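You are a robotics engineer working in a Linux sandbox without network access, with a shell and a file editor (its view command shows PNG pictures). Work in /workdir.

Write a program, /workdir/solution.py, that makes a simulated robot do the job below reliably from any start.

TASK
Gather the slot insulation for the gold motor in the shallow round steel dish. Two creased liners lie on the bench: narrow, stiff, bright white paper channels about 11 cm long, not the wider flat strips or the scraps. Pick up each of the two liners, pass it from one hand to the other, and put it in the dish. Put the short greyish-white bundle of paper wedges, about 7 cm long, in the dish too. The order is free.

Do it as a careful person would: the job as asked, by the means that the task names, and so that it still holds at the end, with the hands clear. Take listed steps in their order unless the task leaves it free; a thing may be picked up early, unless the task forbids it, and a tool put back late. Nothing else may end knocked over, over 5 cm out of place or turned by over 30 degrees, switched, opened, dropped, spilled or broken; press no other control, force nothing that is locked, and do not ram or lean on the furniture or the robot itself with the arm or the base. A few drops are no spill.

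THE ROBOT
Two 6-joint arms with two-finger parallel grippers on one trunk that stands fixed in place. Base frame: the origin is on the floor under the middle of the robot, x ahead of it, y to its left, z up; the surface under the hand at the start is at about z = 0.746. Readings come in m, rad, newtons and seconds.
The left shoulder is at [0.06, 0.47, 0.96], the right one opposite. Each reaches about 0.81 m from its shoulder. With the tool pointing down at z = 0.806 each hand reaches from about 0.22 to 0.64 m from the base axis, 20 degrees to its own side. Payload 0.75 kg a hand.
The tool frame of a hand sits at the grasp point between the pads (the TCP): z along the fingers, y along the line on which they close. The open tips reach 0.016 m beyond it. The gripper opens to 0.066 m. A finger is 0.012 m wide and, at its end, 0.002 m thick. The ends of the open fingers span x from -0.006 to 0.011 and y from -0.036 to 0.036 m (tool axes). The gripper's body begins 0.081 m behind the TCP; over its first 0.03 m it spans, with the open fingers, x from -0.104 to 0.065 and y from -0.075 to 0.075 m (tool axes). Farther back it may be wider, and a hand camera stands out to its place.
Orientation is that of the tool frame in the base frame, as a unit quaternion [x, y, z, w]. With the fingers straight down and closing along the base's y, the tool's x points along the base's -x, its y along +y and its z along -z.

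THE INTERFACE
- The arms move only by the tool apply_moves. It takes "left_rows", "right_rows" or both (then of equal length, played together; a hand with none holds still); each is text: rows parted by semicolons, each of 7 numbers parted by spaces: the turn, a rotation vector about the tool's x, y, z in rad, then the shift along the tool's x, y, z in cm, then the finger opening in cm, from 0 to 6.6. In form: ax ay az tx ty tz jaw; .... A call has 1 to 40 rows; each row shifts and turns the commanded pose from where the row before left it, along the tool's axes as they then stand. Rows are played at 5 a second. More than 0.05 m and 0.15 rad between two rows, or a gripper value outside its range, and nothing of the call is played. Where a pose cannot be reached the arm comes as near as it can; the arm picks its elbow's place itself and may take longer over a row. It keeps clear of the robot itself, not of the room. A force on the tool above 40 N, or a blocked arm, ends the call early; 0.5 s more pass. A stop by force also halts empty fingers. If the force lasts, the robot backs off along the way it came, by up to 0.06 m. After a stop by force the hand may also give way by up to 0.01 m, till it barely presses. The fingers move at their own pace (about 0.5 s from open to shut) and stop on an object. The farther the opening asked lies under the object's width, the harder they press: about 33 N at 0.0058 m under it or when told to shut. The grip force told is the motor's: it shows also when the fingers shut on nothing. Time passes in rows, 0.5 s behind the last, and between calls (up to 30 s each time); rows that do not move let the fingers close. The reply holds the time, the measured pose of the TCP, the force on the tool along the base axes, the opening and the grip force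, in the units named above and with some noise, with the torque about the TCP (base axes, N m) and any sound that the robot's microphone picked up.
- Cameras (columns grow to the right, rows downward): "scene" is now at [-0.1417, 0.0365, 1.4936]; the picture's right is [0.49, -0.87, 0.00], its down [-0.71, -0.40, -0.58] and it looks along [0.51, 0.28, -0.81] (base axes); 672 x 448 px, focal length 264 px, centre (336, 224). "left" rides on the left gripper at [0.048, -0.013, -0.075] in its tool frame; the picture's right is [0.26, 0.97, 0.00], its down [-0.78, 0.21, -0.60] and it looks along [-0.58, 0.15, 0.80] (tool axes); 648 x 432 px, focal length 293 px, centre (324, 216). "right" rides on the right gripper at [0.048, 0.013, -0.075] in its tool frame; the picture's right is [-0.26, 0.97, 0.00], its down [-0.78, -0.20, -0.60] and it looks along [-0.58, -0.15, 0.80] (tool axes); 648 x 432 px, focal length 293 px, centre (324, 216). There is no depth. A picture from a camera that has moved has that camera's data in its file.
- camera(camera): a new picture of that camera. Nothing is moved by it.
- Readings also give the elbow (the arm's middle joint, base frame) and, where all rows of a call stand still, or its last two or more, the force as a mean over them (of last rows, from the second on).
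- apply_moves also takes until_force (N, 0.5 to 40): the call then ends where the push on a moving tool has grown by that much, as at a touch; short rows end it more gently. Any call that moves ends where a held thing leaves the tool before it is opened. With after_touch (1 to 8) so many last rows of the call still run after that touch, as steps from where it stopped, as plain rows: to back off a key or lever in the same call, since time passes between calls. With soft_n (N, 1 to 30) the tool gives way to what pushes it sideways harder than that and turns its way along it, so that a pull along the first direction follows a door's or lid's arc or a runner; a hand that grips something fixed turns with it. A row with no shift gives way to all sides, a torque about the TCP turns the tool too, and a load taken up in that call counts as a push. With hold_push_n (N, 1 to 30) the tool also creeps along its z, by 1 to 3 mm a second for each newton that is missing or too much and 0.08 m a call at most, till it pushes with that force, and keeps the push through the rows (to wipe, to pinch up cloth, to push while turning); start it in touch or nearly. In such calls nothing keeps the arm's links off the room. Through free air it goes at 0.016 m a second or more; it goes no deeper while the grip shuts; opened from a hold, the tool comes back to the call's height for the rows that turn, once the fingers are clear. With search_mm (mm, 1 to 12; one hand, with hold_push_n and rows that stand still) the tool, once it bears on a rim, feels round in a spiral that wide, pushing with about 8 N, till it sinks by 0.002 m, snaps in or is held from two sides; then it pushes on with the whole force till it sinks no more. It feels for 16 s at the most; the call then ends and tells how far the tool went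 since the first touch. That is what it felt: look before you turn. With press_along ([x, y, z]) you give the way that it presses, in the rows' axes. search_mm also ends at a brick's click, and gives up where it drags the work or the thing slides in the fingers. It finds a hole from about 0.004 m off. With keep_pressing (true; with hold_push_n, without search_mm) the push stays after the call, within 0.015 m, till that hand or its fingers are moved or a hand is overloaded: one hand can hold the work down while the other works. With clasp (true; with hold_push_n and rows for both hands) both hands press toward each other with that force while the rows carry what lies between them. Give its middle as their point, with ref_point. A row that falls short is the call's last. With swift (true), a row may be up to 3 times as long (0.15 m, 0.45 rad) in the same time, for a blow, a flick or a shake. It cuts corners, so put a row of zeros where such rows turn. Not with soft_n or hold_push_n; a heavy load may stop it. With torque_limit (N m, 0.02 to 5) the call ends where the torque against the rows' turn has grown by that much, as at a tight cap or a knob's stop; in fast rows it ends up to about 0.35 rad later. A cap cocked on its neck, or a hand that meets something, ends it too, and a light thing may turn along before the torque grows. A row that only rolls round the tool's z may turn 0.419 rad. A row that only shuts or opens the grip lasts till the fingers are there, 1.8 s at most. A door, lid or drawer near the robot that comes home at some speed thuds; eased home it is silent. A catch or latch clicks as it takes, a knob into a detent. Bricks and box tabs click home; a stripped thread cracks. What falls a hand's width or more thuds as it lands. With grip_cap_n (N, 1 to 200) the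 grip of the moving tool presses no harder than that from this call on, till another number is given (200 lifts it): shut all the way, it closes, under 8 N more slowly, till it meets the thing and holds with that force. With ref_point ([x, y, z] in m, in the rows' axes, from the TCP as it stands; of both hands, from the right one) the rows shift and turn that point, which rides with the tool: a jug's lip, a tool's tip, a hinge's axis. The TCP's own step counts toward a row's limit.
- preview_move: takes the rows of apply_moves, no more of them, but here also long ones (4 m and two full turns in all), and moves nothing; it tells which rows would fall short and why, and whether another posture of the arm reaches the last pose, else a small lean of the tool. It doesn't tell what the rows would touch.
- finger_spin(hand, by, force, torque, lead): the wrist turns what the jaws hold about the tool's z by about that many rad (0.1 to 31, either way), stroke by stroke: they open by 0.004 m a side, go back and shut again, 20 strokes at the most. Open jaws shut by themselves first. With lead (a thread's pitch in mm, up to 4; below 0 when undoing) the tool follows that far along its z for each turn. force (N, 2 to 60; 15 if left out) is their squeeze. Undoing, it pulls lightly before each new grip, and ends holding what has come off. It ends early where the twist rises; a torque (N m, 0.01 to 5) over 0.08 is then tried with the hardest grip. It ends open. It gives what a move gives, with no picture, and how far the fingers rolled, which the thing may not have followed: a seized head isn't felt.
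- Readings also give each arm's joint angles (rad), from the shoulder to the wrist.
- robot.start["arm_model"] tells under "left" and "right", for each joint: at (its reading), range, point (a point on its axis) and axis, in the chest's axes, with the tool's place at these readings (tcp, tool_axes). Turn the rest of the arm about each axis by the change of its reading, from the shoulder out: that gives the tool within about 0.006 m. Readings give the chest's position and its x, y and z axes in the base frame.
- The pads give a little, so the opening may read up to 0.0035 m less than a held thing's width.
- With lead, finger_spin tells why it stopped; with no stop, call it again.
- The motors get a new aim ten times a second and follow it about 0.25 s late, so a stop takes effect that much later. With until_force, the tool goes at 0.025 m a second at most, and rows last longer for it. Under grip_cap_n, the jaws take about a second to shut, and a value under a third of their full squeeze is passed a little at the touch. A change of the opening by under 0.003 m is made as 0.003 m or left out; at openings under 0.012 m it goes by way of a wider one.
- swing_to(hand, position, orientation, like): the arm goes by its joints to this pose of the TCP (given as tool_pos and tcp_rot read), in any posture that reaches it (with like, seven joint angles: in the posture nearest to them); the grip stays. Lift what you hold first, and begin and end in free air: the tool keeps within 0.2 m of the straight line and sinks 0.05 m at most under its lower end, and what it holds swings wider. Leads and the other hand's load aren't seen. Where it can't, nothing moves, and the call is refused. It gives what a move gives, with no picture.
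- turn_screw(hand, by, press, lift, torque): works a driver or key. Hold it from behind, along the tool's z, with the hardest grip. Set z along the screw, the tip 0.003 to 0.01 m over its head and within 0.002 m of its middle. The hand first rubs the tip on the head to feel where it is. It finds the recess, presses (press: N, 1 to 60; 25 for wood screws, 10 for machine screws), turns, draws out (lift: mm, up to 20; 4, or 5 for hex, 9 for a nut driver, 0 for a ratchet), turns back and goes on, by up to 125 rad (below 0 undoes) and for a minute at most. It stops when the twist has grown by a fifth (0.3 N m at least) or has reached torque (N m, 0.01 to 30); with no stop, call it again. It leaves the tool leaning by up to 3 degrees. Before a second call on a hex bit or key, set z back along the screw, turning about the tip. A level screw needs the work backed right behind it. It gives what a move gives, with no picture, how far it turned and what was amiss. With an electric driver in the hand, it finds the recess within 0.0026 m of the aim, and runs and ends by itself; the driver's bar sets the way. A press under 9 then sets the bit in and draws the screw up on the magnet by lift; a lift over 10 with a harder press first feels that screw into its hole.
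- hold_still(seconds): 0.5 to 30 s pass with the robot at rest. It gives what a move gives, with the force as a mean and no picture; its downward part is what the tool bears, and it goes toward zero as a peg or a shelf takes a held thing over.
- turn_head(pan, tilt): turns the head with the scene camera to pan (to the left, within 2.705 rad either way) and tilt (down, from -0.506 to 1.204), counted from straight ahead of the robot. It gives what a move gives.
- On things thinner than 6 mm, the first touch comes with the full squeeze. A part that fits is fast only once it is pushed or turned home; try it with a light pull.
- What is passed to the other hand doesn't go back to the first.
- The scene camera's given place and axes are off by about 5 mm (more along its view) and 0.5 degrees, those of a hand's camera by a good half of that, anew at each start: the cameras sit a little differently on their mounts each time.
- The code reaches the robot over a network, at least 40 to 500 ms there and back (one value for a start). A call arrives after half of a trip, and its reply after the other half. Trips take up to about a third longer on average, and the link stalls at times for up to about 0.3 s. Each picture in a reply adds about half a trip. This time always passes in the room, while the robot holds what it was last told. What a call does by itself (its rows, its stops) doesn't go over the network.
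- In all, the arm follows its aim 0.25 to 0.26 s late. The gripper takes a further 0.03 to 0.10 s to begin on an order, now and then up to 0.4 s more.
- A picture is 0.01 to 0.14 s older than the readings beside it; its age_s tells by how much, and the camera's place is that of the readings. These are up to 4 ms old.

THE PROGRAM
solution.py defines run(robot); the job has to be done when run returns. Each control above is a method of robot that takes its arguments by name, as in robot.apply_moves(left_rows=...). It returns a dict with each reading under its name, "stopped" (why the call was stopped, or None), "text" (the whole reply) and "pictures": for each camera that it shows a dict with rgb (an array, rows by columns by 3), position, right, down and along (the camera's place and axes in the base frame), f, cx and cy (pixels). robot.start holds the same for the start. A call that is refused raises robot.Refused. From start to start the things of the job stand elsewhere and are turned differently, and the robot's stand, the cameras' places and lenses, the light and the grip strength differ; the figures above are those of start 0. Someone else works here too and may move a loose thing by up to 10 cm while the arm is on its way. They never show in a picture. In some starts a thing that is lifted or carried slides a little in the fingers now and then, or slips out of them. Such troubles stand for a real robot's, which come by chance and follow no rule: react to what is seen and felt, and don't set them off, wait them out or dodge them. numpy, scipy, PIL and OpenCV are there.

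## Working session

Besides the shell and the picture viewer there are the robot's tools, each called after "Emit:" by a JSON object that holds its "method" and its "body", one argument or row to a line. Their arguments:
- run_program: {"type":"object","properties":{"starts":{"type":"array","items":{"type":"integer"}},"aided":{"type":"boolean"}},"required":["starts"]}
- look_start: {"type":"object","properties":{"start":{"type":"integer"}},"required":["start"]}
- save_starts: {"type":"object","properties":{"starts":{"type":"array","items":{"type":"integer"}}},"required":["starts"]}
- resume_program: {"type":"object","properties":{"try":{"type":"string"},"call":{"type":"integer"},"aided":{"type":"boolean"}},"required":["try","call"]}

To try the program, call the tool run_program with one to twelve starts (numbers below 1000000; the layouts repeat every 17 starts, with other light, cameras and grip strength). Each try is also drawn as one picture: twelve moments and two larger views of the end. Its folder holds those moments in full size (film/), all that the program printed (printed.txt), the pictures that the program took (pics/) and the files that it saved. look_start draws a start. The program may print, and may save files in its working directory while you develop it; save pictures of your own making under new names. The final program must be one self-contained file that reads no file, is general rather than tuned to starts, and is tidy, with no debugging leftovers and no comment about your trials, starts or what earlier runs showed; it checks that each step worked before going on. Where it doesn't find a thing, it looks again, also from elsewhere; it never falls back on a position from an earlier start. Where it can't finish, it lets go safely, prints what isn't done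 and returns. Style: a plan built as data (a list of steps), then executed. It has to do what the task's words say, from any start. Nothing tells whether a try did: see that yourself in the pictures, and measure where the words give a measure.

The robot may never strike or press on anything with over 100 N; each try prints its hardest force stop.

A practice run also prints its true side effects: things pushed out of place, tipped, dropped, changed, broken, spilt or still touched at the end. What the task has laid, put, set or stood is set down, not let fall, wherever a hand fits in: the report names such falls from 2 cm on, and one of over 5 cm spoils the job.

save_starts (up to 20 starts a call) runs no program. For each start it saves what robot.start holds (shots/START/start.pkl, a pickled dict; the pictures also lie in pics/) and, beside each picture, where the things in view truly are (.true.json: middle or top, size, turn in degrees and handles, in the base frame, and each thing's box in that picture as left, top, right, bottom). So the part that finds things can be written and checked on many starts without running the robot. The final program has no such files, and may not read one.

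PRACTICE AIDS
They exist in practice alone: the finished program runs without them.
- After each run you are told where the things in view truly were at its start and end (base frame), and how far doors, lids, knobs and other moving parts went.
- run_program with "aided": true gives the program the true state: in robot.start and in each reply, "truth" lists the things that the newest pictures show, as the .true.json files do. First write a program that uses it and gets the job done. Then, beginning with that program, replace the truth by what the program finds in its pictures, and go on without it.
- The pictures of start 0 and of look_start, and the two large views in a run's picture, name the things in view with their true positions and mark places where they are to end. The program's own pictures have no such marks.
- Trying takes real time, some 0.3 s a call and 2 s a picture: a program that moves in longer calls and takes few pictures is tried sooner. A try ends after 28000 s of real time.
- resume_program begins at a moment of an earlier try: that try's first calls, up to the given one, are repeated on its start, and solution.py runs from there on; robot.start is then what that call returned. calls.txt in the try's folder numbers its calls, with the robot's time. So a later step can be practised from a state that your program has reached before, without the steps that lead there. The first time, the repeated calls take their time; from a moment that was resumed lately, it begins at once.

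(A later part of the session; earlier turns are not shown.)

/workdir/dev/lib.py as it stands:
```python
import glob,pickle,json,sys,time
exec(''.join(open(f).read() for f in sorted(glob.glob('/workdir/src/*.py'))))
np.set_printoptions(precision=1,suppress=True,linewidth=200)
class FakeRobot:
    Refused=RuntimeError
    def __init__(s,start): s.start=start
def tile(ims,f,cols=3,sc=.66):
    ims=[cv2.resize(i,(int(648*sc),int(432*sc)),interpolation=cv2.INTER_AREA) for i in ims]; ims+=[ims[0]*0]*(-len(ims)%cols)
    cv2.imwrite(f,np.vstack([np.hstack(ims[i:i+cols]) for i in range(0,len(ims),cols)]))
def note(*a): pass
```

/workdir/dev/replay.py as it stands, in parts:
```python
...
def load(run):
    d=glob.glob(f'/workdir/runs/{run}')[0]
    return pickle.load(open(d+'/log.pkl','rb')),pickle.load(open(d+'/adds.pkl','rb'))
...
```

```bash
cd /workdir; cat src/60_choices* src/80_plan*
```

```text
# ---------------------------------------------------------------- choosing poses

SAME_WAY, HALF_TURN, OVERTURN = np.eye(4), pose(turn=(0, 0, np.pi)), pose(turn=(0, np.pi, 0))

# Where a hand stands off from its working pose, to look or to clear the other hand.
FAR_LOOK, NEAR_LOOK = pose((0.02, 0, -0.1)), pose((0.004, 0, -0.045))
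TAKER_LOOK, DISH_LOOK = pose((0.032, 0, -0.07), (0, 0.26, 0)), pose((0.025, 0, -0.17))
BACK_OFF = pose((0, 0, -0.075))

# Where along a bar the fingers may pinch it, the best first, and how they may lean along it or cant across it.
MIDDLE_SPOTS, END_SPOTS, TAKE_SPOTS = (0.0, 0.012), (0.039, 0.042, 0.046), (0.002, 0.014, 0.026)
PICK_LEANS = np.radians((0, 8, -8, 16, -16, 23, -23, 30, -30, -36, -41))
PICK_CANTS = np.radians((0, 6, -6, 12, -12))
TAKE_LEANS = np.radians((-15, -20, -24, -28, -32, -36, -41, -46))
USUAL_LEAN, TAKE_DEPTH = np.radians(-20), 0.009
RAKE_SPOTS, RAKE_BEYOND, RAKE_LEAN, RAKE_PULL = (0.033, 0.016, 0.0), 0.016, np.radians(-44), 0.06

# How much wider than a thing the fingers open around it.
PICK_ROOM, TAKE_ROOM, RELEASE_ROOM = 0.014, 0.022, 0.008

# A hand-over needs the taker centred, above all where its fingers close, and the giver's pads fully on the liner.
TAKE_TOLERANCE, FIRM_WIDTH = (0.0025, 0.001, 0.0018), 0.0132

LINER_SPACING, DISH_TILTS, LEDGE_INSET = 0.022, (0.0, 0.1, 0.2), 0.016


class Choice(NamedTuple):
    cost: float = np.inf
    option: object = None


def cheapest(options, further_cost):
    """The best of some pairs of cost and option, working out further costs only where they may matter."""
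    best = Choice()
    for cost, option in sorted(options, key=itemgetter(0)):
        if cost >= best.cost:
            break
        cost += further_cost(option)
        if cost < best.cost:
            best = Choice(cost, option)
    return best


def required(choice, what):
    if choice.option is None:
        raise Setback(f"there is no safe pose to {what}")
    return choice.option


def pinch(along, depth, lean):
    """The tool in a bar's frame, leant along it, with the tips `depth` past a point on its axis."""
    return pose((along, 0, 0), (0, lean, 0)) @ pose((0, 0, depth)) @ pose(-FINGER_TIP)


def low_pinch(shape, along, lean):
    """The pinch whose tips are level with a lying bar's underside."""
    return pinch(along, shape.half[2] / np.cos(lean) - 0.005 * abs(np.tan(lean)), lean)


def lean_cost(lean):
    return (lean / 0.55) ** 2 + 20 * max(abs(lean) - 0.63, 0)


def cant_cost(cant, lean):
    """The upper finger of a canted hand gets hold of less, and of only a corner if the hand leans too."""
    return abs(cant) * (10 + 60 * (abs(cant) + abs(lean)))


def overhang(shape, grip, opening):
    """How far the lowest corner of the fingers lies under a thing's underside."""
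    return carry(grip, finger_points(opening))[..., 2].max() - shape.half[2]


def pinch_spots(shape, destination):
    """A liner that is still to be passed is held by one end, all else near its middle."""
    if shape is BUNDLE or destination is place_in_dish:
        return MIDDLE_SPOTS
    return END_SPOTS[1:2] if destination is place_on_ledge else END_SPOTS


def grip_to_pick(scene, arm, thing, destination, like=None, skew=SAME_WAY):
    """The best grip in which to pick a thing up for a destination; with `like`, the best close to that one."""
    width, options = 2 * thing.shape.half[1], []
    for (rank, along), lean in product(enumerate(pinch_spots(thing.shape, destination)), PICK_LEANS):
        for end, cant in product((SAME_WAY, HALF_TURN), PICK_CANTS):
            grip = end @ pose(turn=(cant, 0, 0)) @ low_pinch(thing.shape, along, lean)
            if like is None or gap(like, grip)[1] < 0.3:
                options.append((0.4 * rank ** 2 + lean_cost(lean) + cant_cost(cant, lean), (grip, along, lean)))

    @cache
    def onward(along, lean):
        return destination(scene, arm, thing, low_pinch(thing.shape, along, lean)).cost if destination else 0.0

    def risk(option):
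        tool = thing.pose @ option[0] @ inv(skew)
        stages = [(tool, width + PICK_ROOM), (raised(tool, LIFT), width)]
        stages += [(tool @ FAR_LOOK, FULL_OPENING)] * (like is None)
        worst = max(scene.risk(arm, *stage, but=thing) for stage in stages)
        return worst + 0.1 * gap(arm.ahead, tool)[1] + onward(*option[1:]) if worst < np.inf else worst

    best = cheapest(options, risk)
    return best._replace(option=best.option and best.option[0])


def set_down_risk(scene, arm, thing, tool):
    opening = 2 * thing.shape.half[1] + RELEASE_ROOM
    return max(scene.risk(arm, raised(tool, height), opening, but=thing) for height in (0, LIFT))


def place_in_dish(scene, arm, thing, grip=None):
    """The best place for a thing in the dish's frame: the liners side by side, else on top of what is there."""
    grip = thing.grip if grip is None else grip
    shape, inside = thing.shape, [other for other in scene.things if other.in_dish]
    top = min((other.pose[2, 3] - other.shape.half[2] for other in inside), default=0.0)
    turns = [pose((0, 0, top - shape.half[2]), (0, 0, yaw)) for yaw in np.radians(range(0, 360, 10))]
    if shape is BUNDLE:
        rests = [(30 * along, turn @ pose((along, 0, 0))) for turn in turns for along in (0, 0.012)]
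    elif not inside:
        rests = [(0.5 * (side == 0), turn @ pose((0, side * LINER_SPACING / 2, 0)))
                 for turn in turns for side in (-1, 0, 1)]
    else:
        rests = [(1.5, turn) for turn in turns]
        if len(inside) == 1 and inside[0].shape is LINER and inside[0].pose[:2, 3].any():
            rests += [(0.0, HALF_TURN @ inside[0].pose @ end) for end in (SAME_WAY, HALF_TURN)]
    options = [(cost + 8 * tilt, rest @ pose((0, 0, -shape.half[0] * np.sin(tilt)), (0, -tilt, 0)))
               for cost, rest in rests for tilt in DISH_TILTS]

    def risk(place):
        tool = scene.dish @ place @ grip
        tool = raised(tool, max(carry(place @ grip, finger_points(0))[..., 2].max(), 0))
        return 0.05 * gap(arm.ahead, tool)[1] + set_down_risk(scene, arm, thing, tool)

    return cheapest([entry for entry in options if arm.chain.reaches(scene.dish @ entry[1] @ grip)], risk)


def grip_to_take(scene, arm, thing):
    """The grip in which a hand best takes a liner over, for putting it in the dish afterwards."""
    options = [(0.4 * rank + lean_cost(lean - USUAL_LEAN), pinch(along, TAKE_DEPTH, lean))
               for rank, along in enumerate(TAKE_SPOTS) for lean in TAKE_LEANS]
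    return cheapest(options, lambda grip: place_in_dish(scene, arm, thing, grip).cost)


def wrist_cost(arm, tool):
    """Small corrections need large turns of a wrist that is nearly straight."""
    posture = arm.chain.solve(tool)
    return np.inf if posture is None else dread(abs(posture[4]), 0.2) + 0.2 * posture[3] ** 2


def place_to_meet(scene, giver, thing, taking):
    """Where a liner is best handed over: level, over the bench, with the hands facing each other."""
    hands = [(giver, thing.grip, BACK_OFF), (scene.other(giver), OVERTURN @ taking, TAKER_LOOK)]
    across, options = pose(turn=(giver.outward * np.pi / 2, 0, 0)), []
    for x, y, height in product(np.arange(0.26, 0.45, 0.04), np.arange(-0.2, 0.21, 0.05), (0.14, 0.18, 0.22, 0.26)):
        cost = 3 * height + 15 * np.clip(0.03 - scene.over_bench((x, y)), 0, 0.2) + 10 * max(PLATE_FRONT + 0.14 - x, 0)
        cost += 10 * max(0.18 - norm(scene.dish[:2, 3] - (x, y)), 0)
        for yaw in np.radians(range(-45, 46, 15)):
            place = pose((x, y, scene.bench + height), (0, 0, yaw)) @ across
            options.append((cost + sum(wrist_cost(arm, place @ grip) for arm, grip, _ in hands), place))

    def risk(place):
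        return sum(max(scene.risk(arm, raised(place @ grip @ stage, -0.015), FULL_OPENING)
                       for stage in (SAME_WAY, apart)) for arm, grip, apart in hands)

    return cheapest(options, risk)


def place_on_bench(scene, arm, thing, picker):
    """A free place on the bench for a held thing, from where the hand `picker` can pick it up."""
    shape, options = thing.shape, []
    usual = low_pinch(shape, pinch_spots(shape, None)[0], USUAL_LEAN)
    seen = np.vstack(scene.bench_points)
    for x, y in product(*[np.arange(low, high, 0.025) for low, high in zip(seen.min(axis=0)[:2], seen.max(axis=0))]):
        within = scene.over_bench((x, y))
        for yaw in np.radians(range(0, 360, 15)) if within > -0.005 else ():
            place = lying((x, y, scene.bench + shape.half[2]), yaw)
            if arm.chain.reaches(place @ thing.grip):
                room = scene.room(carry(place, shape.points), but=thing)
                options.append((dread(room, 0.02) + 10 * max(0.03 - within, 0), place))

    def risk(place):
        again = min(set_down_risk(scene, picker, thing, place @ end @ usual) for end in (SAME_WAY, HALF_TURN))
        return again + set_down_risk(scene, arm, thing, place @ thing.grip) if again < np.inf else again

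    return cheapest(options, risk)


def place_on_ledge(scene, arm, thing, grip=None):
    """A place for a liner on the robot's own plate, with the held end jutting out over the front edge."""
    grip = thing.grip if grip is None else grip
    middle = (PLATE_FRONT - LEDGE_INSET, 0, PLATE_TOP + LINER.half[2])
    free = not any(other.on_ledge for other in scene.loose() if other is not thing)
    options = [(0.0, lying(middle, yaw)) for yaw in (0, np.pi) if free and thing.shape is LINER]
    return cheapest(options, lambda place: set_down_risk(scene, arm, thing, place @ grip))


def rake_pull(arm, thing):
    toward = (arm.chain.shoulder - thing.pose[:3, 3]) * (1, 1, 0)
    return RAKE_PULL * toward / norm(toward)


def grip_to_rake(scene, arm, thing):
    """Where shut fingers that lean out from the shoulder best stand behind a liner."""
    x, y, _ = carry(inv(thing.pose), arm.chain.shoulder)
    leaning = pose(turn=(0, 0, np.arctan2(y, x))) @ low_pinch(LINER, 0, RAKE_LEAN)
    options = [(0.6 * rank, shifted(leaning, np.copysign((along, RAKE_BEYOND, 0), (x, -y, 0))))
               for rank, along in enumerate(RAKE_SPOTS) if thing.shape is LINER]
    places = [shifted(thing.pose, share * rake_pull(arm, thing)) for share in (0, 0.5, 1)]
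    return cheapest(options, lambda grip: max(set_down_risk(scene, arm, thing, place @ grip) for place in places))


def place_nearer(scene, arm, thing):
    """About where a liner gets to when its nearer end is raked in and the other trails after."""
    cost, grip = grip_to_rake(scene, arm, thing)
    ends = [carry(thing.pose, (side * RAKE_SPOTS[0], 0, 0)) for side in (-1, 1)]
    lead, trail = sorted(ends, key=lambda end: norm(end - arm.chain.shoulder))
    run = lead + rake_pull(arm, thing) - trail
    return Choice() if grip is None else Choice(cost, lying(trail + run / 2, np.arctan2(run[1], run[0])))


def vantage(scene, arm, tool, stand_off):
    """The pose from which to look before going down to `tool`, or as near to it as the arm gets."""
    views = [(3 * share, blend(tool @ stand_off, raised(tool, LIFT), share)) for share in np.linspace(0, 1, 5)]
    return required(cheapest(views, lambda view: scene.risk(arm, view, arm.width)), "look from")


# ---------------------------------------------------------------- the plan

class Step(NamedTuple):
    action: Callable
    arguments: tuple = ()


# For each action that moves a thing: what chooses its pose, and which of the thing's poses that is.
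CHOOSERS = {
    draw_nearer: (place_nearer, "pose"),
    pick_up: (grip_to_pick, "grip"),
    hand_over: (grip_to_take, "grip"),
    put_in_dish: (place_in_dish, "pose"),
    lay_on_bench: (place_on_bench, "pose"),
    lay_on_ledge: (place_on_ledge, "pose"),
}


def ways_to_fetch(scene, arm, thing, destination):
    """Each way to get a thing into a hand: straight, or after it has been laid or drawn within reach."""
    helper, straight = scene.other(arm), [Step(pick_up, (arm, thing, destination))]
    by_bench = [Step(pick_up, (helper, thing, None)), Step(lay_on_bench, (helper, thing, arm))]
    by_ledge = [Step(pick_up, (helper, thing, place_on_ledge)), Step(lay_on_ledge, (helper, thing))]
    yield 0.0, straight
    yield 2 * DETOUR_COST, [Step(draw_nearer, (arm, thing))] + straight
    if not thing.passed_to:
        yield DETOUR_COST, by_bench + straight
        yield 3 * DETOUR_COST, by_ledge + straight
        yield 3.5 * DETOUR_COST, [Step(draw_nearer, (helper, thing))] + by_ledge + straight


def ways_to_gather(scene, thing):
    """Each way to get a thing into the dish, with what its detours cost. A liner is never passed back."""
    for arm in [thing.passed_to] if thing.passed_to else scene.arms:
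        put = Step(put_in_dish, (arm, thing))
        if thing.shape is BUNDLE or thing.passed_to:
            for cost, steps in ways_to_fetch(scene, arm, thing, place_in_dish):
                yield cost / 2, steps + [put]
        if thing.shape is LINER:
            for cost, steps in ways_to_fetch(scene, scene.other(arm), thing, None):
                yield cost + 2 * DETOUR_COST * bool(thing.passed_to), steps + [Step(hand_over, (arm, thing)), put]


def best_way(scene, thing):
    """The cheapest way for a thing from where it is now, found by following it from choice to choice.

    There is none for a hold that keeps leading to setbacks, so that the thing is laid down and taken anew.
    """
    def foresee(steps):
        before, total = (thing.pose, thing.grip), 0.0
        for action, arguments in steps[:-1] or steps:
            chooser, outcome = CHOOSERS[action]
            cost, chosen = chooser(scene, *arguments)
            total += cost
            if chosen is None:
                break
            setattr(thing, outcome, chosen)
        thing.pose, thing.grip = before
        return total

    holder, ways = scene.holder(thing), ways_to_gather(scene, thing)
    if holder and holder.setbacks_in_hold == TRIES_IN_HOLD:
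        return Choice()
    if holder:
        ways = [(cost, rest) for cost, (first, *rest) in ways if first.action is pick_up and holder in first.arguments]
    return cheapest(ways, foresee)


def laying_down(scene):
    """The steps that empty the hands safely."""
    return [Step(lay_on_bench, (arm, arm.load, arm)) if place_on_bench(scene, arm, arm.load, arm).cost < np.inf
            else Step(lay_on_ledge, (arm, arm.load)) for arm in scene.arms if arm.load]


def make_plan(scene):
    """The steps for all that can be done now: what is in a hand or on the plate first, the bundle last.

    What is drawn nearer, or laid down for want of a way on, has to be found anew, so the plan ends there.
    """
    remaining, plan = copy(scene), []
    while pending := [thing for thing in remaining.things if thing.found and not thing.in_dish]:
        ways = {thing: best_way(remaining, thing) for thing in pending}
        first = min(pending, key=lambda thing: (not scene.holder(thing), ways[thing].option is None,
                                                not thing.on_ledge, thing.shape is BUNDLE, ways[thing].cost))
        note("plan", scene.things.index(first), ways[first].cost)  #DEV
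        if scene.holder(first) and not ways[first].option:
            return laying_down(scene)
        plan += ways[first].option or []
        remaining.things = [thing for thing in remaining.things if thing is not first]
    return next((plan[:index + 1] for index, step in enumerate(plan) if step.action is draw_nearer), plan)


def execute(scene, plan):
    """Carries out a plan up to its first setback; tells whether it got through."""
    for step in plan:
        note(f"{scene.link.readings['time_s']:.0f}s", step.action.__name__, *[getattr(a, "side", None) or scene.things.index(a) for a in step.arguments[:2]])  #DEV
        scene.goals = []
        try:
            step.action(scene, *step.arguments)
        except Setback as setback:
            print(f"Setback in {step.action.__name__}: {setback}")
            note("SETBACK", setback)  #DEV
            scene.shunned += scene.goals
            return False
    return True


def report(scene):
    undone = [f"a {thing.shape.name} is not in the dish" for thing in scene.things if not thing.in_dish]
    undone += ["a liner was not passed over" for thing in scene.things if thing.shape is LINER and not thing.passed_to]
    print(f"Not done: {'; '.join(undone)}." if undone else "Both liners and the wedge bundle are in the dish.")


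def run(robot):
    scene = Scene(robot)
    smooth, idle_rounds = execute(scene, [Step(get_ready)]), 0
    for _ in range(MOST_PLANS):
        smooth = execute(scene, [Step(withdraw)] * (not smooth) + [Step(survey)])
        if smooth:
            plan = make_plan(scene)
            idle_rounds = 0 if plan else idle_rounds + 1
            smooth = execute(scene, plan + [Step(confirm)])
        if idle_rounds == 2 or smooth and all(thing.in_dish for thing in scene.things):
            break
    if not smooth:
        execute(scene, [Step(withdraw)])
        execute(scene, laying_down(scene))
    report(scene)
```

```bash
cd /workdir; cat dev/t_slide.py; cat dev/logwrap.py; cat src/30_shapes.py src/50_scene.py
```

```text
from lib import *
import re
from multiprocessing import Pool
def one(d):
    try: L=pickle.load(open(d+'/log.pkl','rb')); N=open(d+'/notes.txt').read()
    except Exception: return [],[]
    steps=[(int(m[1]),m[2]) for m in re.finditer(r'(\d+) \d+s (\w+)',N)]
    ev=[];W=[]
    for side in('left','right'):
        prev=None
        for i,(n,k,r) in enumerate(L):
            if not isinstance(r,dict) or f'{side}_grip_width' not in r: continue
            w,f=r[f'{side}_grip_width']*1e3,r[f'{side}_grip_force']
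            if f>5 and w<16.5:
                if prev and prev>5 and abs(w-prev)>0.35:
                    st=[s for j,s in steps if j<i][-1:]
                    ev.append(f'{d.split("/")[-1]} {i} {side} {st} {prev:.1f}->{w:.1f} {[x[:1] for x in k if "rows" in x]}')
                if not prev and w>5: W.append(w)
                prev=w
            else: prev=None
    T=[np.array(m[1].split(),float) for m in re.finditer(r'take \[(.*?)\]',N)]
    return ev,(T,W)
ds=[f[:-8] for f in sorted(glob.glob('/workdir/runs/*/log.pkl'))]
with Pool(2) as p: R=p.map(one,ds)
for ev,_ in R:
    for e in ev: print(e)
T=np.array([t for _,x in R if x for t in x[0]]);W=[w for _,x in R if x for w in x[1]]
print(len(T),np.percentile(abs(T),[50,90,97,100],axis=0)); print(len(W),np.percentile(W,[0,1,5,25,50,75,95,100]))


import pickle as _pickle, time as _time, sys as _sys, copy as _copy
_run = run; _adds = []; _log = []; _notes = []
def note(*a):
    with np.printoptions(precision=1, suppress=True, linewidth=200):
        _notes.append(f'{len(_log) - 1:3} ' + ' '.join(str(round(float(x), 2) if isinstance(x, (float, np.floating)) else x) for x in a))
def overlay(tr, text=''):
    view, support, state, doubt, n = tr.trace
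    im = view.rgb[..., ::-1].astype(np.uint8).copy(); im[..., 0] = np.where(view.shown < .5, np.minimum(im[..., 0].astype(int) + 40, 255), im[..., 0])
    ms = tr.matches; tr.matches = ms[:n]; m, _ = tr.expect(state, view); tr.matches = ms
    for u in m.pixels.clip(-999, 999): cv2.circle(im, tuple((u * 16).round().astype(int)), 18, (0, 0, 255), -1, cv2.LINE_AA, 4)
    cv2.putText(im, f'{text} {support:.2f}', (5, im.shape[0] - 8), 0, .8, (0, 255, 255), 2); return im
def describe(t, seen):
    view, support, state, doubt, n = t.trace
    return (t.shape.name[:5], "ok" if seen else "NO", support, "d", state[:3] * 1e3, "r", np.degrees(state[3:6]), "skew", np.degrees(state[6:9]), "sz", state[9:11] * 100, "play", state[-3:] * 1e3)
_vinit = View.__init__
def _vi(s, picture, arm=None, *a, **k):
    _vinit(s, picture, arm, *a, **k)
    s.meta = arm and dict(call=len(_log) - 1, side=arm.side, mount=arm.mount, mount_error=arm.mount_error, mount_support=arm.mount_support, width=arm.width, load=arm.load and (arm.load.shape.name, arm.load.grip))
View.__init__ = _vi
_tadd = Track.add
def _ta(t, view, *a, **k):
    first = not hasattr(t, 'number')
    if first: t.number = len(_adds); t.doubt0 = t.doubt.copy()
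    seen = _tadd(t, view, *a, **k)
    callers = [_sys._getframe(i).f_code.co_name for i in (1, 2, 3)]
    if view.meta and 'dish_among' not in callers:
        _adds.append(dict(track=t.number, shape=t.shape.name, guess=t.guess, doubt=t.doubt0, args=(a, k), callers=callers, seen=seen, state=t.trace[2], support=t.trace[1], **view.meta))
        cv2.imwrite(f"ov{len(_adds):03}.jpg", overlay(t, f"{len(_adds)} {view.meta['side']}"))
        note(f"#{len(_adds)}", *describe(t, seen))
    return seen
Track.add = _ta
class _Logged:
    def __init__(s, robot):
        s._r = robot; s.Refused = robot.Refused; s.start = robot.start; _log.append(('start', {}, robot.start))
    def __getattr__(s, name):
        def call(**k):
            try: r = getattr(s._r, name)(**k)
            except s.Refused as e:
                _log.append((name, k, str(e))); raise
            _log.append((name, k, r)); return r
        return call
def run(robot):
    del _adds[:], _log[:], _notes[:]
    try: _run(_Logged(robot))
    finally:
        _pickle.dump(_log, open('log.pkl', 'wb')); _pickle.dump(_adds, open('adds.pkl', 'wb')); open('notes.txt', 'w').write('\n'.join(_notes) + '\n')
# ---------------------------------------------------------------- shapes

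class Bar:
    """A pale prism, with its length along x and its middle as origin."""

    def __init__(self, name, size, bevel, roughness, whiteness):
        self.name, self.half, self.roughness, self.whiteness = name, np.array(size) / 2, roughness, whiteness
        self.size_doubt = np.array([0.01, 0.03]) * roughness
        _, y, z = self.half
        quarter = np.array([(y, z - bevel[1]), (y - bevel[0], z)])
        self.section = np.vstack([quarter, quarter[::-1] * (-1, 1), -quarter, quarter[::-1] * (1, -1)])
        self.points = np.array(list(product(np.linspace(-1, 1, 9), (-1, 0, 1), (-1, 1)))) * self.half

    def outline(self, eye):
        """Points and tangents on the two upper rims and on what `eye` sees of the ends, and the part of each."""
        edges = np.roll(self.section, -1, axis=0) - self.section
        facing = ((eye[1:] - self.section) * edges[:, ::-1] * (1, -1)).sum(axis=1) > 0
        first = np.argmax(facing & ~np.roll(facing, 1))
        ring = self.section[(first + np.arange(9)) % 8]
        front, back = ring[:facing.sum() + 1], ring[facing.sum():]
        end = self.half[0] if eye[0] > 0 else -self.half[0]
        along = np.linspace(-0.9, 0.9, 16) * end
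        parts = [(np.c_[along, np.tile(rim, (16, 1))], np.tile((1.0, 0, 0), (16, 1))) for rim in self.section[[4, 7]]]
        for x, chain in [(-end, front), (end, front)] + [(end, back)] * int(abs(eye[0]) > self.half[0]):
            run = np.r_[0, np.cumsum(norm(np.diff(chain, axis=0), axis=1))]
            at = np.linspace(0.25, 0.75, 6) * run[-1]
            points = np.c_[np.full(6, x), np.interp(at, run, chain[:, 0]), np.interp(at, run, chain[:, 1])]
            parts.append((points, np.tile(points[-1] - points[0], (6, 1))))
        points, tangents = map(np.vstack, zip(*parts))
        return points, tangents, np.minimum(np.arange(len(points)) // 16, 2)


class Face:
    """The flat wall of a liner that is held out. It looks broader where the bevel beside it is lit alike."""

    name, roughness, size_doubt = "liner", 1.0, (0.005, 0.06)
    half = np.array([0.114, 0.013, 0.0074]) / 2

    def outline(self, eye):
        """Points and tangents on the two creases and the two ends, and the part that each belongs to."""
        sides = [(x, y, -1) for y in (-1, 1) for x in np.linspace(-0.9, 0.9, 16)]
        ends = [(x, y, -1) for x in (-1, 1) for y in np.linspace(-0.6, 0.6, 8)]
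        return (sides + ends) * self.half, np.repeat(np.eye(3)[:2], (32, 16), axis=0), np.arange(48) // 16


class Dish:
    """The dish, with the middle of its floor as origin and z down."""

    name, roughness, size_doubt = "dish", 1.5, (0.015, 0.045)
    floor_radius, rim_radius, depth, floor_height = 0.0615, 0.0745, 0.029, 0.013

    def outline(self, eye):
        """Points and tangents on the rim and on what shows of the floor's edge, and the part that each belongs to."""
        angles = np.linspace(0, 2 * np.pi, 80, endpoint=False)
        ring = np.c_[np.cos(angles), np.sin(angles), np.zeros(80)]
        floor = ring[::2] * self.floor_radius
        at_rim = floor + (eye - floor) * self.depth / max(-eye[2], self.depth)
        points = np.vstack([ring * self.rim_radius - (0, 0, self.depth - 0.001),
                            floor[norm(at_rim[:, :2], axis=1) < self.rim_radius - 0.012]])
        return points, np.cross((0, 0, 1), points), np.minimum(np.arange(len(points)) // 20, 4)

    def wall_distance(self, points):
        height = np.clip(-points[:, 2], 0, self.depth)
        radius = self.floor_radius + (self.rim_radius - 0.002 - self.floor_radius) * np.sqrt(height / self.depth)
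        return np.hypot(norm(points[:, :2], axis=1) - radius, points[:, 2] + height) - 0.001


class Ledge:
    """The dark front face of the robot's plate, with the middle of its upper edge as origin and z down."""

    name, roughness, size_doubt = "edge of the robot's plate", 1.0, (0.01, 0.015)
    height = 0.065

    def outline(self, eye):
        """Points and tangents on the lower and the fainter upper edge, and the part that each belongs to."""
        points = [(0, y, z) for z, count in ((self.height, 48), (0, 16)) for y in np.linspace(-0.16, 0.16, count)]
        return np.array(points), np.tile((0, 1.0, 0), (64, 1)), np.arange(64) // 24


LINER = Bar("liner", (0.112, 0.015, 0.0074), bevel=(0.002, 0.0012), roughness=1.0, whiteness=0.98)
BUNDLE = Bar("wedge bundle", (0.068, 0.021, 0.014), bevel=(0.002, 0.003), roughness=2.5, whiteness=0.72)
LINER_BACK, DISH, LEDGE = Face(), Dish(), Ledge()
CAN_RADIUS, CAN_HEIGHT = 0.079, 0.17


def finger_points(opening):
    """Corners of the two fingers' cross-sections, from the tips up, in the tool frame."""
    return np.array([[FINGER_TIP + (x, side * (opening / 2 + thick), -h)
                      for h in (0, 0.015, 0.03, 0.04, 0.05, 0.065, 0.08)
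                      for x in (-0.005 - 0.3 * h, 0.005 + 0.2 * h if h < 0.06 else 0.024)
                      for thick in (min(0.11 * h, 0.006), min(0.0025 + 0.48 * h, 0.026))] for side in (-1, 1)])


def finger_edges(opening):
    """Points and tangents on the edges of the two finger tips as their own camera sees them."""
    points, tangents = [], []
    for side in (-1, 1):
        corners = np.array([(0.0115, 0.0128, -0.006), (0.0071, 0.0033, 0.016), (0.0071, 0.0005, 0.016),
                            (-0.0027, 0.0004, 0.016), (-0.0158, 0.0041, -0.02)])
        corners[:, 1] = side * (corners[:, 1] + opening / 2)
        for a, b in corners[[(0, 1), (2, 3), (3, 4)]]:
            points.append(a + np.linspace(0.15, 0.85, 10)[:, None] * (b - a))
            tangents.append(np.tile((b - a) * side, (10, 1)))
    return np.vstack(points), np.vstack(tangents)


# ---------------------------------------------------------------- the scene

@dataclass(eq=False)
class Thing:
    """One of the things to gather. `grip` is the true tool's pose in its frame while it is held."""
    shape: Bar
    pose: np.ndarray = None
    found: bool = False
    grip: np.ndarray = None
    passed_to: Arm = None
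    in_dish: bool = False

    @property
    def on_ledge(self):
        return self.found and self.pose[2, 3] > PLATE_TOP - 0.03


GRIPPER_BODY = np.array([*product((-0.028, 0.028), np.linspace(-0.075, 0.075, 5), (-0.115, -0.081)),
                         *product((-0.104, -0.07), (-0.025, 0.025), (-0.14, -0.085)),
                         *product([0.065], (-0.03, 0.03), (-0.1, -0.072))])
LINK_RADIUS = 0.04


def arm_points(arm, posture, opening):
    """Points on the gripper and in the forearm, and how far the arm extends around each."""
    tool, elbow, wrist = arm.chain.place(posture)
    hand = carry(tool, np.vstack([*finger_points(opening), GRIPPER_BODY]))
    links = np.vstack([np.linspace(carry(tool, (0, 0, -0.13)), wrist, 3), np.linspace(wrist, elbow, 8)[1:]])
    return np.vstack([hand, links]), np.r_[np.zeros(len(hand)), np.full(len(links), LINK_RADIUS)]


class Scene:
    """What is known of the bench, the things on it and the two arms."""

    def __init__(self, robot):
        self.link = Link(robot)
        self.arms = [Arm(self.link, "left"), Arm(self.link, "right")]
        self.things = [Thing(LINER), Thing(LINER), Thing(BUNDLE)]
        self.bench, self.bench_points = ROUGH_BENCH, []
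        self.dish, self.can = None, None
        self.tried, self.goals, self.shunned = [], [], []

    def other(self, arm):
        return self.arms[arm is self.arms[0]]

    def holder(self, thing):
        return next((arm for arm in self.arms if arm.load is thing), None)

    def loose(self):
        return [thing for thing in self.things if not thing.in_dish and not self.holder(thing)]

    @property
    def middle(self):
        """The middle of the things seen on the bench; straight ahead while there are none."""
        return np.vstack(self.bench_points or [(0.4, 0, 0)]).mean(axis=0)[:2]

    def over_bench(self, point):
        """How far a point lies within the part of the bench on which things have been seen."""
        hull = cv2.convexHull(np.vstack(self.bench_points)[:, :2].astype(np.float32))
        return cv2.pointPolygonTest(hull, (float(point[0]), float(point[1])), True)

    def room(self, points, radii=0.0, but=None):
        """The least distance from these points to the robot's plate and to what stands on the bench."""
        x, _, z = points.T
        distances = [solid_distance(x - PLATE_FRONT, z - PLATE_TOP) - PLATE_GUARD]
        if self.can is not None:
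            beside = norm(points[:, :2] - self.can[:2], axis=1) - CAN_RADIUS
            distances.append(solid_distance(beside, z - self.bench - CAN_HEIGHT) - CAN_DOUBT)
        if self.dish is not None:
            distances.append(DISH.wall_distance(carry(inv(self.dish), points)) + LIGHT_ALLOWANCE)
        for thing in self.loose():
            if thing.found and thing is not but:
                distances.append(box_distance(carry(inv(thing.pose), points), thing.shape.half) + LIGHT_ALLOWANCE)
        return (np.min(distances, axis=0) - radii).min()

    def risk(self, arm, tool, opening, but=None):
        """How awkward a pose is: near the joints' ends, near obstacles or like one that led to a setback."""
        posture = arm.chain.solve(tool, spare=0.05)
        if posture is None:
            return np.inf
        points, radii = arm_points(arm, posture, opening)
        room = min(self.room(points, radii, but), carry(tool, GRIPPER_BODY)[:, 2].min() - self.bench)
        likeness = sum(np.exp(-norm(np.divide(gap(tool, goal), (0.3, 0.2))))
                       for who, goal in self.shunned if who is arm)
        strain = dread(arm.chain.spare(posture), 0.16) + STRETCH_COST * max(STRETCHED_BEND - posture[2], 0)
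        return strain + dread(room, 0.008) + RETRY_COST * likeness

    def path(self, arm, target):
        """Postures from here to a pose, joint by joint, arched as little as keeps the way clear."""
        begin, end = arm.posture, arm.chain.solve(target)
        if end is None:
            raise Setback(f"the {arm.side} hand does not reach that far")
        other = self.other(arm)
        others, other_radii = arm_points(other, other.posture, other.width)

        def room(posture):
            points, radii = arm_points(arm, posture, max(arm.opening, arm.width))
            if arm.load:
                load = carry(arm.chain.place(posture)[0] @ inv(arm.load.grip), arm.load.shape.points)
                points, radii = np.vstack([points, load]), np.r_[radii, np.zeros(len(load))]
            apart = (cdist(points, others) - radii[:, None] - other_radii).min()
            return min(self.room(points, radii), apart, (points[:, 2] - radii).min() - self.bench - CLUTTER_HEIGHT)

        needed = min(TRAVEL_ROOM, room(begin) - 0.005, room(end) - 0.005)
        least_spare = min(arm.chain.spare(begin), 0) - 0.1
        for arch, lifting in product(np.arange(0, 0.9, 0.08), LIFTING_JOINTS):
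            rows = int((np.abs(end - begin) / JOINT_PACE).max() + 2 * arch / JOINT_PACE[1]) + 3
            postures = [begin + share * (end - begin) - 2 * arch * np.sqrt(share * (1 - share)) * lifting
                        for share in eased(rows)]
            if all(arm.chain.spare(posture) > least_spare and room(posture) >= needed for posture in postures):
                self.arch = arch  #DEV
                return postures
        raise Setback(f"there is no clear way for the {arm.side} hand")


def solid_distance(beside, above):
    """The distance to an upright solid from points that lie so far beside and above it."""
    return np.hypot(beside.clip(0), above.clip(0)) + np.maximum(beside, above).clip(None, 0)


def dread(margin, scale):
    """A cost that grows steeply as a margin is used up."""
    return 6 * np.exp(-margin / scale) if margin > 0 else np.inf
```

```bash
cd /workdir; grep -l lay_on_ledge runs/*/notes.txt; cat runs/050_start223/notes.txt | head -70
```

```text
runs/016_start17/notes.txt
runs/016_start23/notes.txt
runs/017_start38/notes.txt
runs/017_start49/notes.txt
runs/018_start65/notes.txt
runs/020_start10009/notes.txt
runs/027_start10009/notes.txt
runs/027_start223/notes.txt
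runs/027_start258/notes.txt
runs/027_start272/notes.txt
runs/027_start296/notes.txt
runs/028_start10009/notes.txt
runs/029_start10009/notes.txt
runs/029_start3001/notes.txt
runs/030_start10009/notes.txt
runs/031_start10009/notes.txt
runs/033_start10009/notes.txt
runs/034_start10009/notes.txt
runs/035_start10009/notes.txt
runs/038_start797829/notes.txt
runs/045_start63872/notes.txt
runs/046_start63872/notes.txt
runs/047_start10009/notes.txt
runs/047_start272/notes.txt
runs/047_start420106/notes.txt
runs/047_start63872/notes.txt
runs/048_start420106/notes.txt
runs/048_start63872/notes.txt
runs/049_start420106/notes.txt
runs/049_start63872/notes.txt
runs/050_start223/notes.txt
runs/050_start258/notes.txt
runs/050_start296/notes.txt
runs/050_start3001/notes.txt
runs/050_start420106/notes.txt
  0 0s get_ready
  0 mount left [ 2.1  2.6 -2. ] 0.6
  2 mount left [ 2.1  2.7 -1.7] 0.9
  2 mount right [-1.3 -0.1 -1.9] 0.77
  4 mount right [-1.3 -0.1 -1.9] 0.77
  4 4s survey
  6 survey 0 dish [ 814.3 -597.4  764.1] can [ 590.3 -861.4  750. ] [ 509.4 -602.1] [ 750.1 -397.6] [ 580.4 -694.1]
  6 plan 0 35.27
  6 plan 1 37.7
  6 plan 2 13.02
  6 5s pick_up right 0
  7 travel right arch 0.0 off [-1.2 -0.3 -3.3] [-10.1 -54.8  83.8   0.1  61.7  60.9]
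  8 mount right [-1.3 -0.1 -1.9] 1.0
  8 #1 liner ok 0.93 d [-13.8  -0.8   5.1] r [ 0.1 -0.2 -0.8] skew [-0.8  1.  -0.1] sz [-0.1  1.2] play [-0.  0.  0.]
 10 #2 liner ok 0.97 d [-15.3  -1.7   6.3] r [-0.1 -0.2 -0.9] skew [ 0.3  0.7 -0.1] sz [-0.1  1.5] play [0.  0.1 0.1]
 13 #3 liner ok 0.97 d [-15.3  -2.    6.7] r [-0.2 -0.3 -0.8] skew [ 0.3  0.5 -0.1] sz [-0.1  1.4] play [ 0.2 -0.  -0. ]
 17 lower [ 0.6 -0.1  0.8] lag 0.0 Fz 5.9 5.7
 18 #4 liner ok 0.95 d [-15.2  -2.2   6.6] r [-0.5 -0.5 -1. ] skew [ 0.4  0.4 -0.2] sz [-0.1  1.3] play [ 0.2 -0.1  0.1]
 18 touch [-0.2  0.6 -1. ] grip [0. 0. 0.]
 19 closed right 14.1 14.7
 20 34s lay_on_ledge right 0
 22 travel right arch 0.0 off [ 0.1 -0.7 -0.6] [  73.4  -50.8   60.1    0.1   80.6 -106.2]
 23 #5 edge  ok 0.81 d [-0.3 -0.   0.1] r [ 0.   0.  -0.1] skew [-0.2 -0.3  0.8] sz [-0.  0.] play [ 0. -0.  0.]
 24 #6 liner ok 0.93 d [-0.2 -0.  -1.2] r [0.3 0.5 0.3] skew [-0.  0. -0.] sz [-0.1  1.5] play [0.  0.1 0.1]
 26 #7 edge  ok 0.83 d [-0.4 -0.   0.1] r [-0.  -0.  -0.2] skew [ 0.1 -0.2  0.9] sz [ 0. -0.] play [0.1 0.  0.1]
 28 #8 edge  ok 0.86 d [-0.2  0.   1.3] r [ 0.  -0.  -0.1] skew [-0.4 -0.3  0.8] sz [ 0.  -0.1] play [0.3 0.  0.2]
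 35 lower [ 1.  -0.1  0.9] lag 2.25 Fz 6.2 5.5
 35 placed [-15.    0.1  -4.5] wanted [-16.    0.   -3.7] [  73.4  -44.7   69.3    0.    65.3 -107.9]
 39 travel right arch 0.0 off [ 1.5 -1.   0.3] [  0.  -95.4  92.4  -0.3  92.7   0.3]
 40 76s pick_up left 0
 41 travel left arch 0.0 off [ 0.9 -0.5 -3.3] [-71.2 -48.8  57.3   0.1  81.8 108.5]
 42 #9 liner ok 0.93 d [4.2 2.5 0.7] r [-0.2  0.1 -2.9] skew [ 0.4 -0.5  0.7] sz [-0.1  1. ] play [-0.  0.  0.]
 44 #10 liner ok 0.97 d [ 5.   2.  -1.4] r [-0.5  0.1 -3. ] skew [0.3 0.2 0.5] sz [-0.1  1.5] play [-0.  -0.1 -0.1]
 47 #11 liner ok 0.99 d [ 4.6  1.7 -1.4] r [-1.  -0.2 -3. ] skew [0.2 0.1 0.3] sz [-0.1  1.3] play [ 0.2 -0.2  0.1]
 51 lower [-0.9  1.3 -2.1] lag 0.0 Fz 4.1 5.2
 52 #12 liner ok 0.95 d [ 4.4  1.3 -1.2] r [-1.3 -0.2 -3.1] skew [ 0.  -0.1  0.3] sz [-0.1  1.1] play [ 0.2 -0.4 -0.1]
 52 touch [-0.6 -1.7  2.3] grip [0. 0. 0.]
 53 closed left 14.1 14.9
 54 103s hand_over right 0
 54 meet [380.   -0.  938.9] 15.0 lean -46.0
 55 travel left arch 0.0 off [-1.4  0.3 -1.8] [-40.6 -45.2  98.   41.5 -60.2  66.4]
 55 SETBACK the liner has slid in the left hand
 55 110s withdraw
 59 115s survey
 61 survey 0 dish [ 801.9 -589.8  773. ] can [ 590.3 -861.4  750. ] [ 739.  -392.8] [ 570.7 -684.6]
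 61 plan 0 inf
 61 116s lay_on_ledge left 0
 62 SETBACK stopped in row 7 (left hand): the held thing left the tool; the commanded pose is now the measured one
 62 123s withdraw
 67 travel left arch 0.0 off [ 1.   0.  -1.3] [ -0.  -95.2  92.5   0.   93.    0.3]
 70 140s survey
 72 survey 0 dish [ 805.7 -591.   771.8] can [ 589.7 -855.   758.9] None [ 738.8 -392.8] [ 570.9 -684.8]
 73 travel right arch 0.0 off [-1.5  1.1  1. ] [-45.7 -95.9  92.7  -0.3  93.2   0.1]
 76 survey 1 dish [ 805.7 -591.   771.8] can [ 605.7 -863.   758.9] None [ 738.8 -392.8] [ 570.9 -684.8]
 77 travel left arch 0.0 off [ 0.9 -0.8  1.4] [ 45.5 -95.7  92.5   0.1  92.9  -0. ]
 80 survey 2 dish [ 805.7 -591.   771.8] can [ 605.7 -863.   758.9] None [ 738.8 -392.8] [ 570.9 -684.8]
 81 travel right arch 0.0 off [ 0.4  1.6 -0.2] [ -7.6 -69.9  79.   -0.   81.2   0.2]
 83 travel right arch 0.0 off [ 1.2 -1.6 -0.5] [-46.1 -95.2  92.4   0.3  92.8  -0.3]
 84 survey 3 dish [ 805.7 -591.   771.8] can [ 605.7 -863.   758.9] None [ 738.8 -392.8] [ 570.9 -684.8]
 85 travel right arch 0.0 off [ 0.3 -2.  -1.1] [ -8.1 -70.1  79.4  -0.2  80.5  94.2]
 87 travel right arch 0.0 off [0.2 0.8 0.8] [-45.8 -95.6  92.5   0.1  93.1   0. ]
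 88 survey 4 dish [ 805.7 -591.   771.8] can [ 605.7 -863.   758.9] None [ 738.8 -392.8] [ 570.9 -684.8]
 89 travel right arch 0.0 off [-2.  -0.2  1.1] [ -7.8 -70.5  79.6  -0.3  80.9 -94. ]
 91 travel right arch 0.0 off [1.4 0.1 0.8] [-45.6 -95.4  92.4   0.   93.    0.2]
 92 survey 5 dish [ 805.7 -591.   771.8] can [ 605.7 -863.   758.9] None [ 738.8 -392.8] [ 570.9 -684.8]
 93 travel left arch 0.0 off [-1.3  1.6 -1.1] [-60.4 -70.2  79.7   0.   81.   -0. ]
 96 travel left arch 0.0 off [-1.1 -0.2 -2.6] [ 46.1 -95.4  93.   -0.1  93.    0.3]
 97 survey 6 dish [ 805.7 -591.   771.8] can [ 605.7 -863.   758.9] None [ 738.8 -392.8] [ 570.9 -684.8]
 99 travel left arch 0.0 off [-0.5  0.8 -0.2] [-60.5 -70.2  79.5   0.3  80.9  93.9]
102 travel left arch 0.0 off [-0.5 -2.7 -1.8] [ 45.5 -95.7  93.1  -0.   93.1  -0.5]
```

```bash
cd /workdir; cat > dev/t_deep.py <<'E'
from lib import *
import re
from multiprocessing import Pool
def one(d):
    try: L=pickle.load(open(d+'/log.pkl','rb')); N=open(d+'/notes.txt').read().splitlines()
    except Exception: return []
    out=[]; ledge=False; touch=None; last=None; step=None
    for line in N:
        w=line.split()
        if len(w)>2 and re.fullmatch(r'\d+s',w[1]):
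            ledge = step=='lay_on_ledge' and w[2]=='pick_up'
            step=w[2]
        if len(w)>1 and w[1]=='touch': touch=line
        if len(w)>1 and w[1].startswith('#'): last=line
        if len(w)>3 and w[1]=='closed' and step=='pick_up' and float(w[3])<16.5 and float(w[3])>5 and touch:
            i=int(w[0]); side=w[2]; W=[]
            for n,k,r in L[i:]:
                if not isinstance(r,dict) or f'{side}_grip_width' not in r: continue
                if r[f'{side}_grip_force']<5: break
                W.append(r[f'{side}_grip_width']*1e3)
            m=re.search(r'touch \[(.*?)\]',touch)
            if not m or not W: continue
            t=np.array(m[1].split(),float)
            g=re.search(r'grip \[(.*?)\]',touch)
            out.append((d.split('/')[-1],i,side,ledge,t,g and g[1],W[0],min(W),float(w[4]) if len(w)>4 else 0))
    return out
ds=[f[:-8] for f in sorted(glob.glob('/workdir/runs/*/log.pkl')) if int(f.split('/')[-2][:3])>=19]
with Pool(2) as p: R=sum(p.map(one,ds),[])
pickle.dump(R,open('/tmp/deep.pkl','wb'))
for r in R:
    if r[3] or r[4][2]>1.2 or r[6]-r[7]>0.4: print(*r)
Z=np.array([r[4][2] for r in R if not r[3]]); print(len(Z),np.percentile(Z,[0,5,25,50,75,95,100]))
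E
python3 dev/t_deep.py
```

```text
020_start10009 63 left True [ 1.  -0.3  1. ] 0. 0. 0. 14.1 14.1 16.2
020_start1003 19 right False [ 2.4  0.7 -0.8] -12.5  -9.4 178.9 14.200000000000001 13.799999999999999 15.5
027_start10009 58 left True [ 0.2 -0.5  1.1] 0. 0. 0. 14.1 14.1 16.1
027_start223 53 left True [ 0.5  0.5 -0.4] 0. 0. 0. 14.1 14.1 14.4
027_start223 127 left True [-1.1 -4.3  0.9] 0. 0. 0. 14.1 14.1 13.6
027_start258 59 left True [-0.2  0.1 -0.8] 0. 8. 0. 14.200000000000001 14.200000000000001 12.9
027_start258 110 right False [ 0.9  0.3 -0.5]  12.4  18.7 177.8 14.4 13.799999999999999 14.0
027_start258 144 left True [ 0.2 -0.8  1.1] 0. 0. 0. 14.200000000000001 14.200000000000001 12.2
027_start272 60 right True [ 0.2 -0.1 -0.7] 0. 0. 0. 14.1 14.1 14.9
027_start272 143 right True [-0.   1.3 -0.1] 0. 8. 0. 14.1 14.1 16.7
027_start296 53 right True [-0.2  0.6 -0.9] 0. 0. 0. 14.200000000000001 14.200000000000001 12.4
027_start296 136 right True [ 0.7  0.2 -1. ] 0. 0. 0. 14.0 14.0 11.5
028_start10009 64 left True [-0.2 -1.   3.1] 0. 0. 0. 14.1 14.1 15.6
029_start10009 63 left True [-0.4 -0.6  0.7] 0. 0. 0. 14.1 14.1 15.7
029_start3001 53 right True [-0.2  1.5  0.3] 0. 0. 0. 14.1 14.1 15.8
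029_start3001 135 right True [-0.3  0.9 -1.2] 0. 8. 0. 14.1 14.1 16.0
030_start10009 64 left True [ 0.2 -0.2  0.3] 0. 0. 0. 14.1 14.1 16.1
031_start10009 62 left True [ 0.  -0.9 -1.7] 0. 0. 0. 14.1 14.1 16.1
033_start10009 62 left True [-0.3 -1.2  1.4] 0. 0. 0. 14.1 14.1 15.3
034_start10009 62 left True [-0.2  0.6 -1.4] 0. 0. 0. 14.1 14.1 15.8
034_start10009 304 left True [-0.2  0.7 -1. ] 0. 0. 0. 14.1 14.1 16.1
035_start10009 63 left True [ 0.2  0.2 -1. ] 0. 0. 0. 14.1 14.1 15.7
035_start10009 253 left True [-1.5 -1.  -1.2] 0. 0. 0. 14.1 14.1 15.5
035_start4009 82 right False [-0.3  0.2 -1.2]  35.9  -0.  176.4 14.3 0.0 13.7
038_start4012 19 right False [ 0.4 -0.4 -0.2]  -0.   -9.4 179.8 14.200000000000001 13.799999999999999 13.7
038_start797829 59 left True [-0.1 -2.3  1.5] 0. 0. 0. 14.3 14.3 13.0
038_start797829 142 left True [0.2 0.2 0.9] 0. 0. 0. 14.1 14.1 13.0
045_start63872 55 left True [-0.4  0.1 -0.3] 0. 0. 0. 14.0 14.0 16.3
045_start63872 150 left True [-0.1 -0.5 -0.4] 0. 0. 0. 14.0 14.0 16.2
046_start63872 54 left True [ 0.8  0.3 -0.4] 0. 0. 0. 14.0 14.0 16.0
046_start63872 146 left True [ 0.6  0.5 -1.5] 0. 0. 0. 14.0 14.0 17.1
047_start10009 64 left True [-0.4 -0.2 -1.2] 0. 0. 0. 14.1 14.1 15.5
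047_start10009 275 left True [-0.5 -1.1 -0.6] 0. 0. 0. 14.1 14.1 16.2
047_start272 62 right True [-0.5  2.4  1.2] 0. 0. 0. 14.1 14.1 16.0
047_start272 149 right True [ 0.5 -0.4 -2.3] 0. 8. 0. 14.1 14.1 16.0
047_start420106 53 right True [-0.3  2.2  2.4] 0. 0. 0. 14.0 0.0 15.1
047_start420106 167 right True [ 0.2 -0.  -0.5] 0. 0. 0. 14.0 13.799999999999999 15.7
047_start63872 60 left True [ 0.6 -0.5 -1.3] 0. 0. 0. 14.0 14.0 14.9
047_start63872 174 left True [ 0.7 -0.5  0.4] 0. 0. 0. 14.0 14.0 16.4
048_start420106 54 right True [1.3 1.  0.4] 0. 8. 0. 14.0 14.0 15.2
048_start420106 94 left True [ 0.9  0.2 -1.9]  0. -8.  0. 14.0 14.0 16.0
048_start420106 129 right True [ 0.3 -0.7 -0.2] 0. 0. 0. 14.3 14.3 14.4
048_start63872 60 left True [ 0.6 -1.4  1. ] 0. 8. 0. 14.0 14.0 15.7
048_start63872 212 left True [ 0.6  0.4 -0.3] 0. 8. 0. 14.0 14.0 16.3
049_start420106 52 right True [ 1.5  1.3 -1. ] 0. 8. 0. 14.0 14.0 15.7
049_start420106 176 right True [0.1 0.7 2.8] 0. 8. 0. 14.0 14.0 16.2
049_start420106 230 right False [-0.5  2.3  3.2] 0. 8. 0. 14.0 14.0 14.9
049_start63872 55 left True [ 0.9 -0.2 -0.5] 0. 8. 0. 14.0 14.0 14.7
049_start63872 101 left False [-0.3 -0.6  2.2] 0. 8. 0. 14.0 14.0 15.5
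049_start63872 240 left True [-0.3  0.2 -1.7] 0. 8. 0. 14.0 14.0 13.4
050_start223 53 left True [-0.6 -1.7  2.3] 0. 0. 0. 14.1 12.9 14.9
050_start223 176 left True [-1.7 -2.9 -0.8]  0. -8.  0. 13.899999999999999 13.899999999999999 16.1
050_start258 60 left True [ 0.8 -0.1 -0.3] 0. 8. 0. 14.1 14.1 12.6
050_start258 166 left True [0.5 0.  1.3] 0. 8. 0. 14.0 14.0 14.2
050_start296 52 right True [-0.5  2.8  1.7] 0. 8. 0. 14.0 14.0 12.1
050_start296 135 right True [ 0.1  2.3 -0.6] 0. 8. 0. 14.0 14.0 14.9
050_start3001 53 right True [ 0.  -0.4 -1. ] 0. 0. 0. 14.1 14.1 15.8
050_start3001 136 right True [-0.3  1.2  0.9] 0. 8. 0. 14.1 14.1 15.6
050_start420106 52 right True [-0.3  0.8 -0.5] 0. 8. 0. 14.0 14.0 15.2
050_start420106 133 right True [-1.6  0.5  0.9] 0. 8. 0. 14.0 14.0 14.0
225 [-4.9 -3.4 -1.6 -1.  -0.4  0.2  3.2]
```

```bash
cd /workdir; python3 dev/t_slide.py; cat dev/t_calls.py; ls runs/050_start223 | head -30; ls runs/050_start223/pics | head -80; cat runs/050_start223/printed.txt
```

```text
020_start1003 21 right ['hand_over'] 14.2->13.8 ['r']
020_start900017 32 left ['hand_over'] 14.3->13.9 ['r']
027_start258 112 right ['lay_on_ledge'] 14.3->13.8 ['r']
028_start204 30 left ['hand_over'] 14.4->14.0 ['r']
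028_start209 82 left ['hand_over'] 14.6->14.0 ['r']
035_start4009 256 right ['hand_over'] 14.1->13.7 ['r']
035_start4009 261 right ['hand_over'] 13.7->12.8 ['l']
035_start4009 267 right ['withdraw'] 12.6->0.0 ['l']
037_start4017 81 left ['put_in_dish'] 14.1->13.7 ['l']
038_start4012 21 right ['hand_over'] 14.2->13.8 ['r']
047_start420106 55 right ['hand_over'] 14.0->12.4 ['r']
047_start420106 67 right ['hand_over'] 12.4->0.0 ['l']
050_start223 55 left ['hand_over'] 14.1->12.9 ['l']
273 [[0.4 0.5 0.3]
 [1.  1.1 0.8]
 [1.4 1.5 1. ]
 [2.3 5.4 1.3]]
647 [13.6 13.8 13.9 14.  14.1 14.1 14.3 14.8]
from lib import *
np.set_printoptions(precision=2)
L=pickle.load(open(glob.glob(f'/workdir/runs/{sys.argv[1]}*/log.pkl')[0],'rb')); side=sys.argv[2]; ch=Chain(L[0][2],side)
for i in range(int(sys.argv[3]),int(sys.argv[4])):
    n,k,r=L[i]
    if isinstance(r,dict) and f'{side}_ft_force' in r:
        T=pose(r[f'{side}_tool_pos'],Rotation.from_quat(r[f'{side}_tcp_rot']).as_rotvec())
        print(i,n,k.get(side+'_rows','').count(';')+1,ch.postures(T)[0],round(T[2,3],3),r[f'{side}_ft_force'],(r['stopped'] or '')[:20])
adds.pkl
calls.txt
film
film.png
log.pkl
notes.txt
ov001.jpg
ov002.jpg
ov003.jpg
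ov004.jpg
ov005.jpg
ov006.jpg
ov007.jpg
ov008.jpg
ov009.jpg
ov010.jpg
ov011.jpg
ov012.jpg
ov013.jpg
ov014.jpg
ov015.jpg
ov016.jpg
ov017.jpg
ov018.jpg
ov019.jpg
ov020.jpg
ov021.jpg
ov022.jpg
ov023.jpg
ov024.jpg
000_left.json
000_left.png
000_right.json
000_right.png
000_scene.json
000_scene.png
002_left.json
002_left.png
004_right.json
004_right.png
007_scene.json
007_scene.png
010_right.json
010_right.png
012_right.json
012_right.png
016_right.json
016_right.png
022_right.json
022_right.png
029_right.json
029_right.png
030_right.json
030_right.png
033_right.json
033_right.png
035_right.json
035_right.png
048_right.json
048_right.png
054_left.json
054_left.png
056_left.json
056_left.png
060_left.json
060_left.png
066_left.json
066_left.png
077_scene.json
077_scene.png
090_scene.json
090_scene.png
095_scene.json
095_scene.png
100_scene.json
100_scene.png
102_right.json
102_right.png
107_right.json
107_right.png
112_right.json
112_right.png
117_left.json
117_left.png
125_left.json
125_left.png
132_left.json
132_left.png
138_right.json
138_right.png
140_right.json
140_right.png
143_right.json
143_right.png
150_right.json
150_right.png
153_right.json
153_right.png
160_right.json
160_right.png
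164_right.json
164_right.png
170_right.json
170_right.png
176_right.json
176_right.png
177_right.json
177_right.png
179_right.json
179_right.png
Setback in hand_over: the liner has slid in the left hand
Setback in lay_on_ledge: stopped in row 7 (left hand): the held thing left the tool; the commanded pose is now the measured one
Not done: a liner is not in the dish; a liner was not passed over.
```

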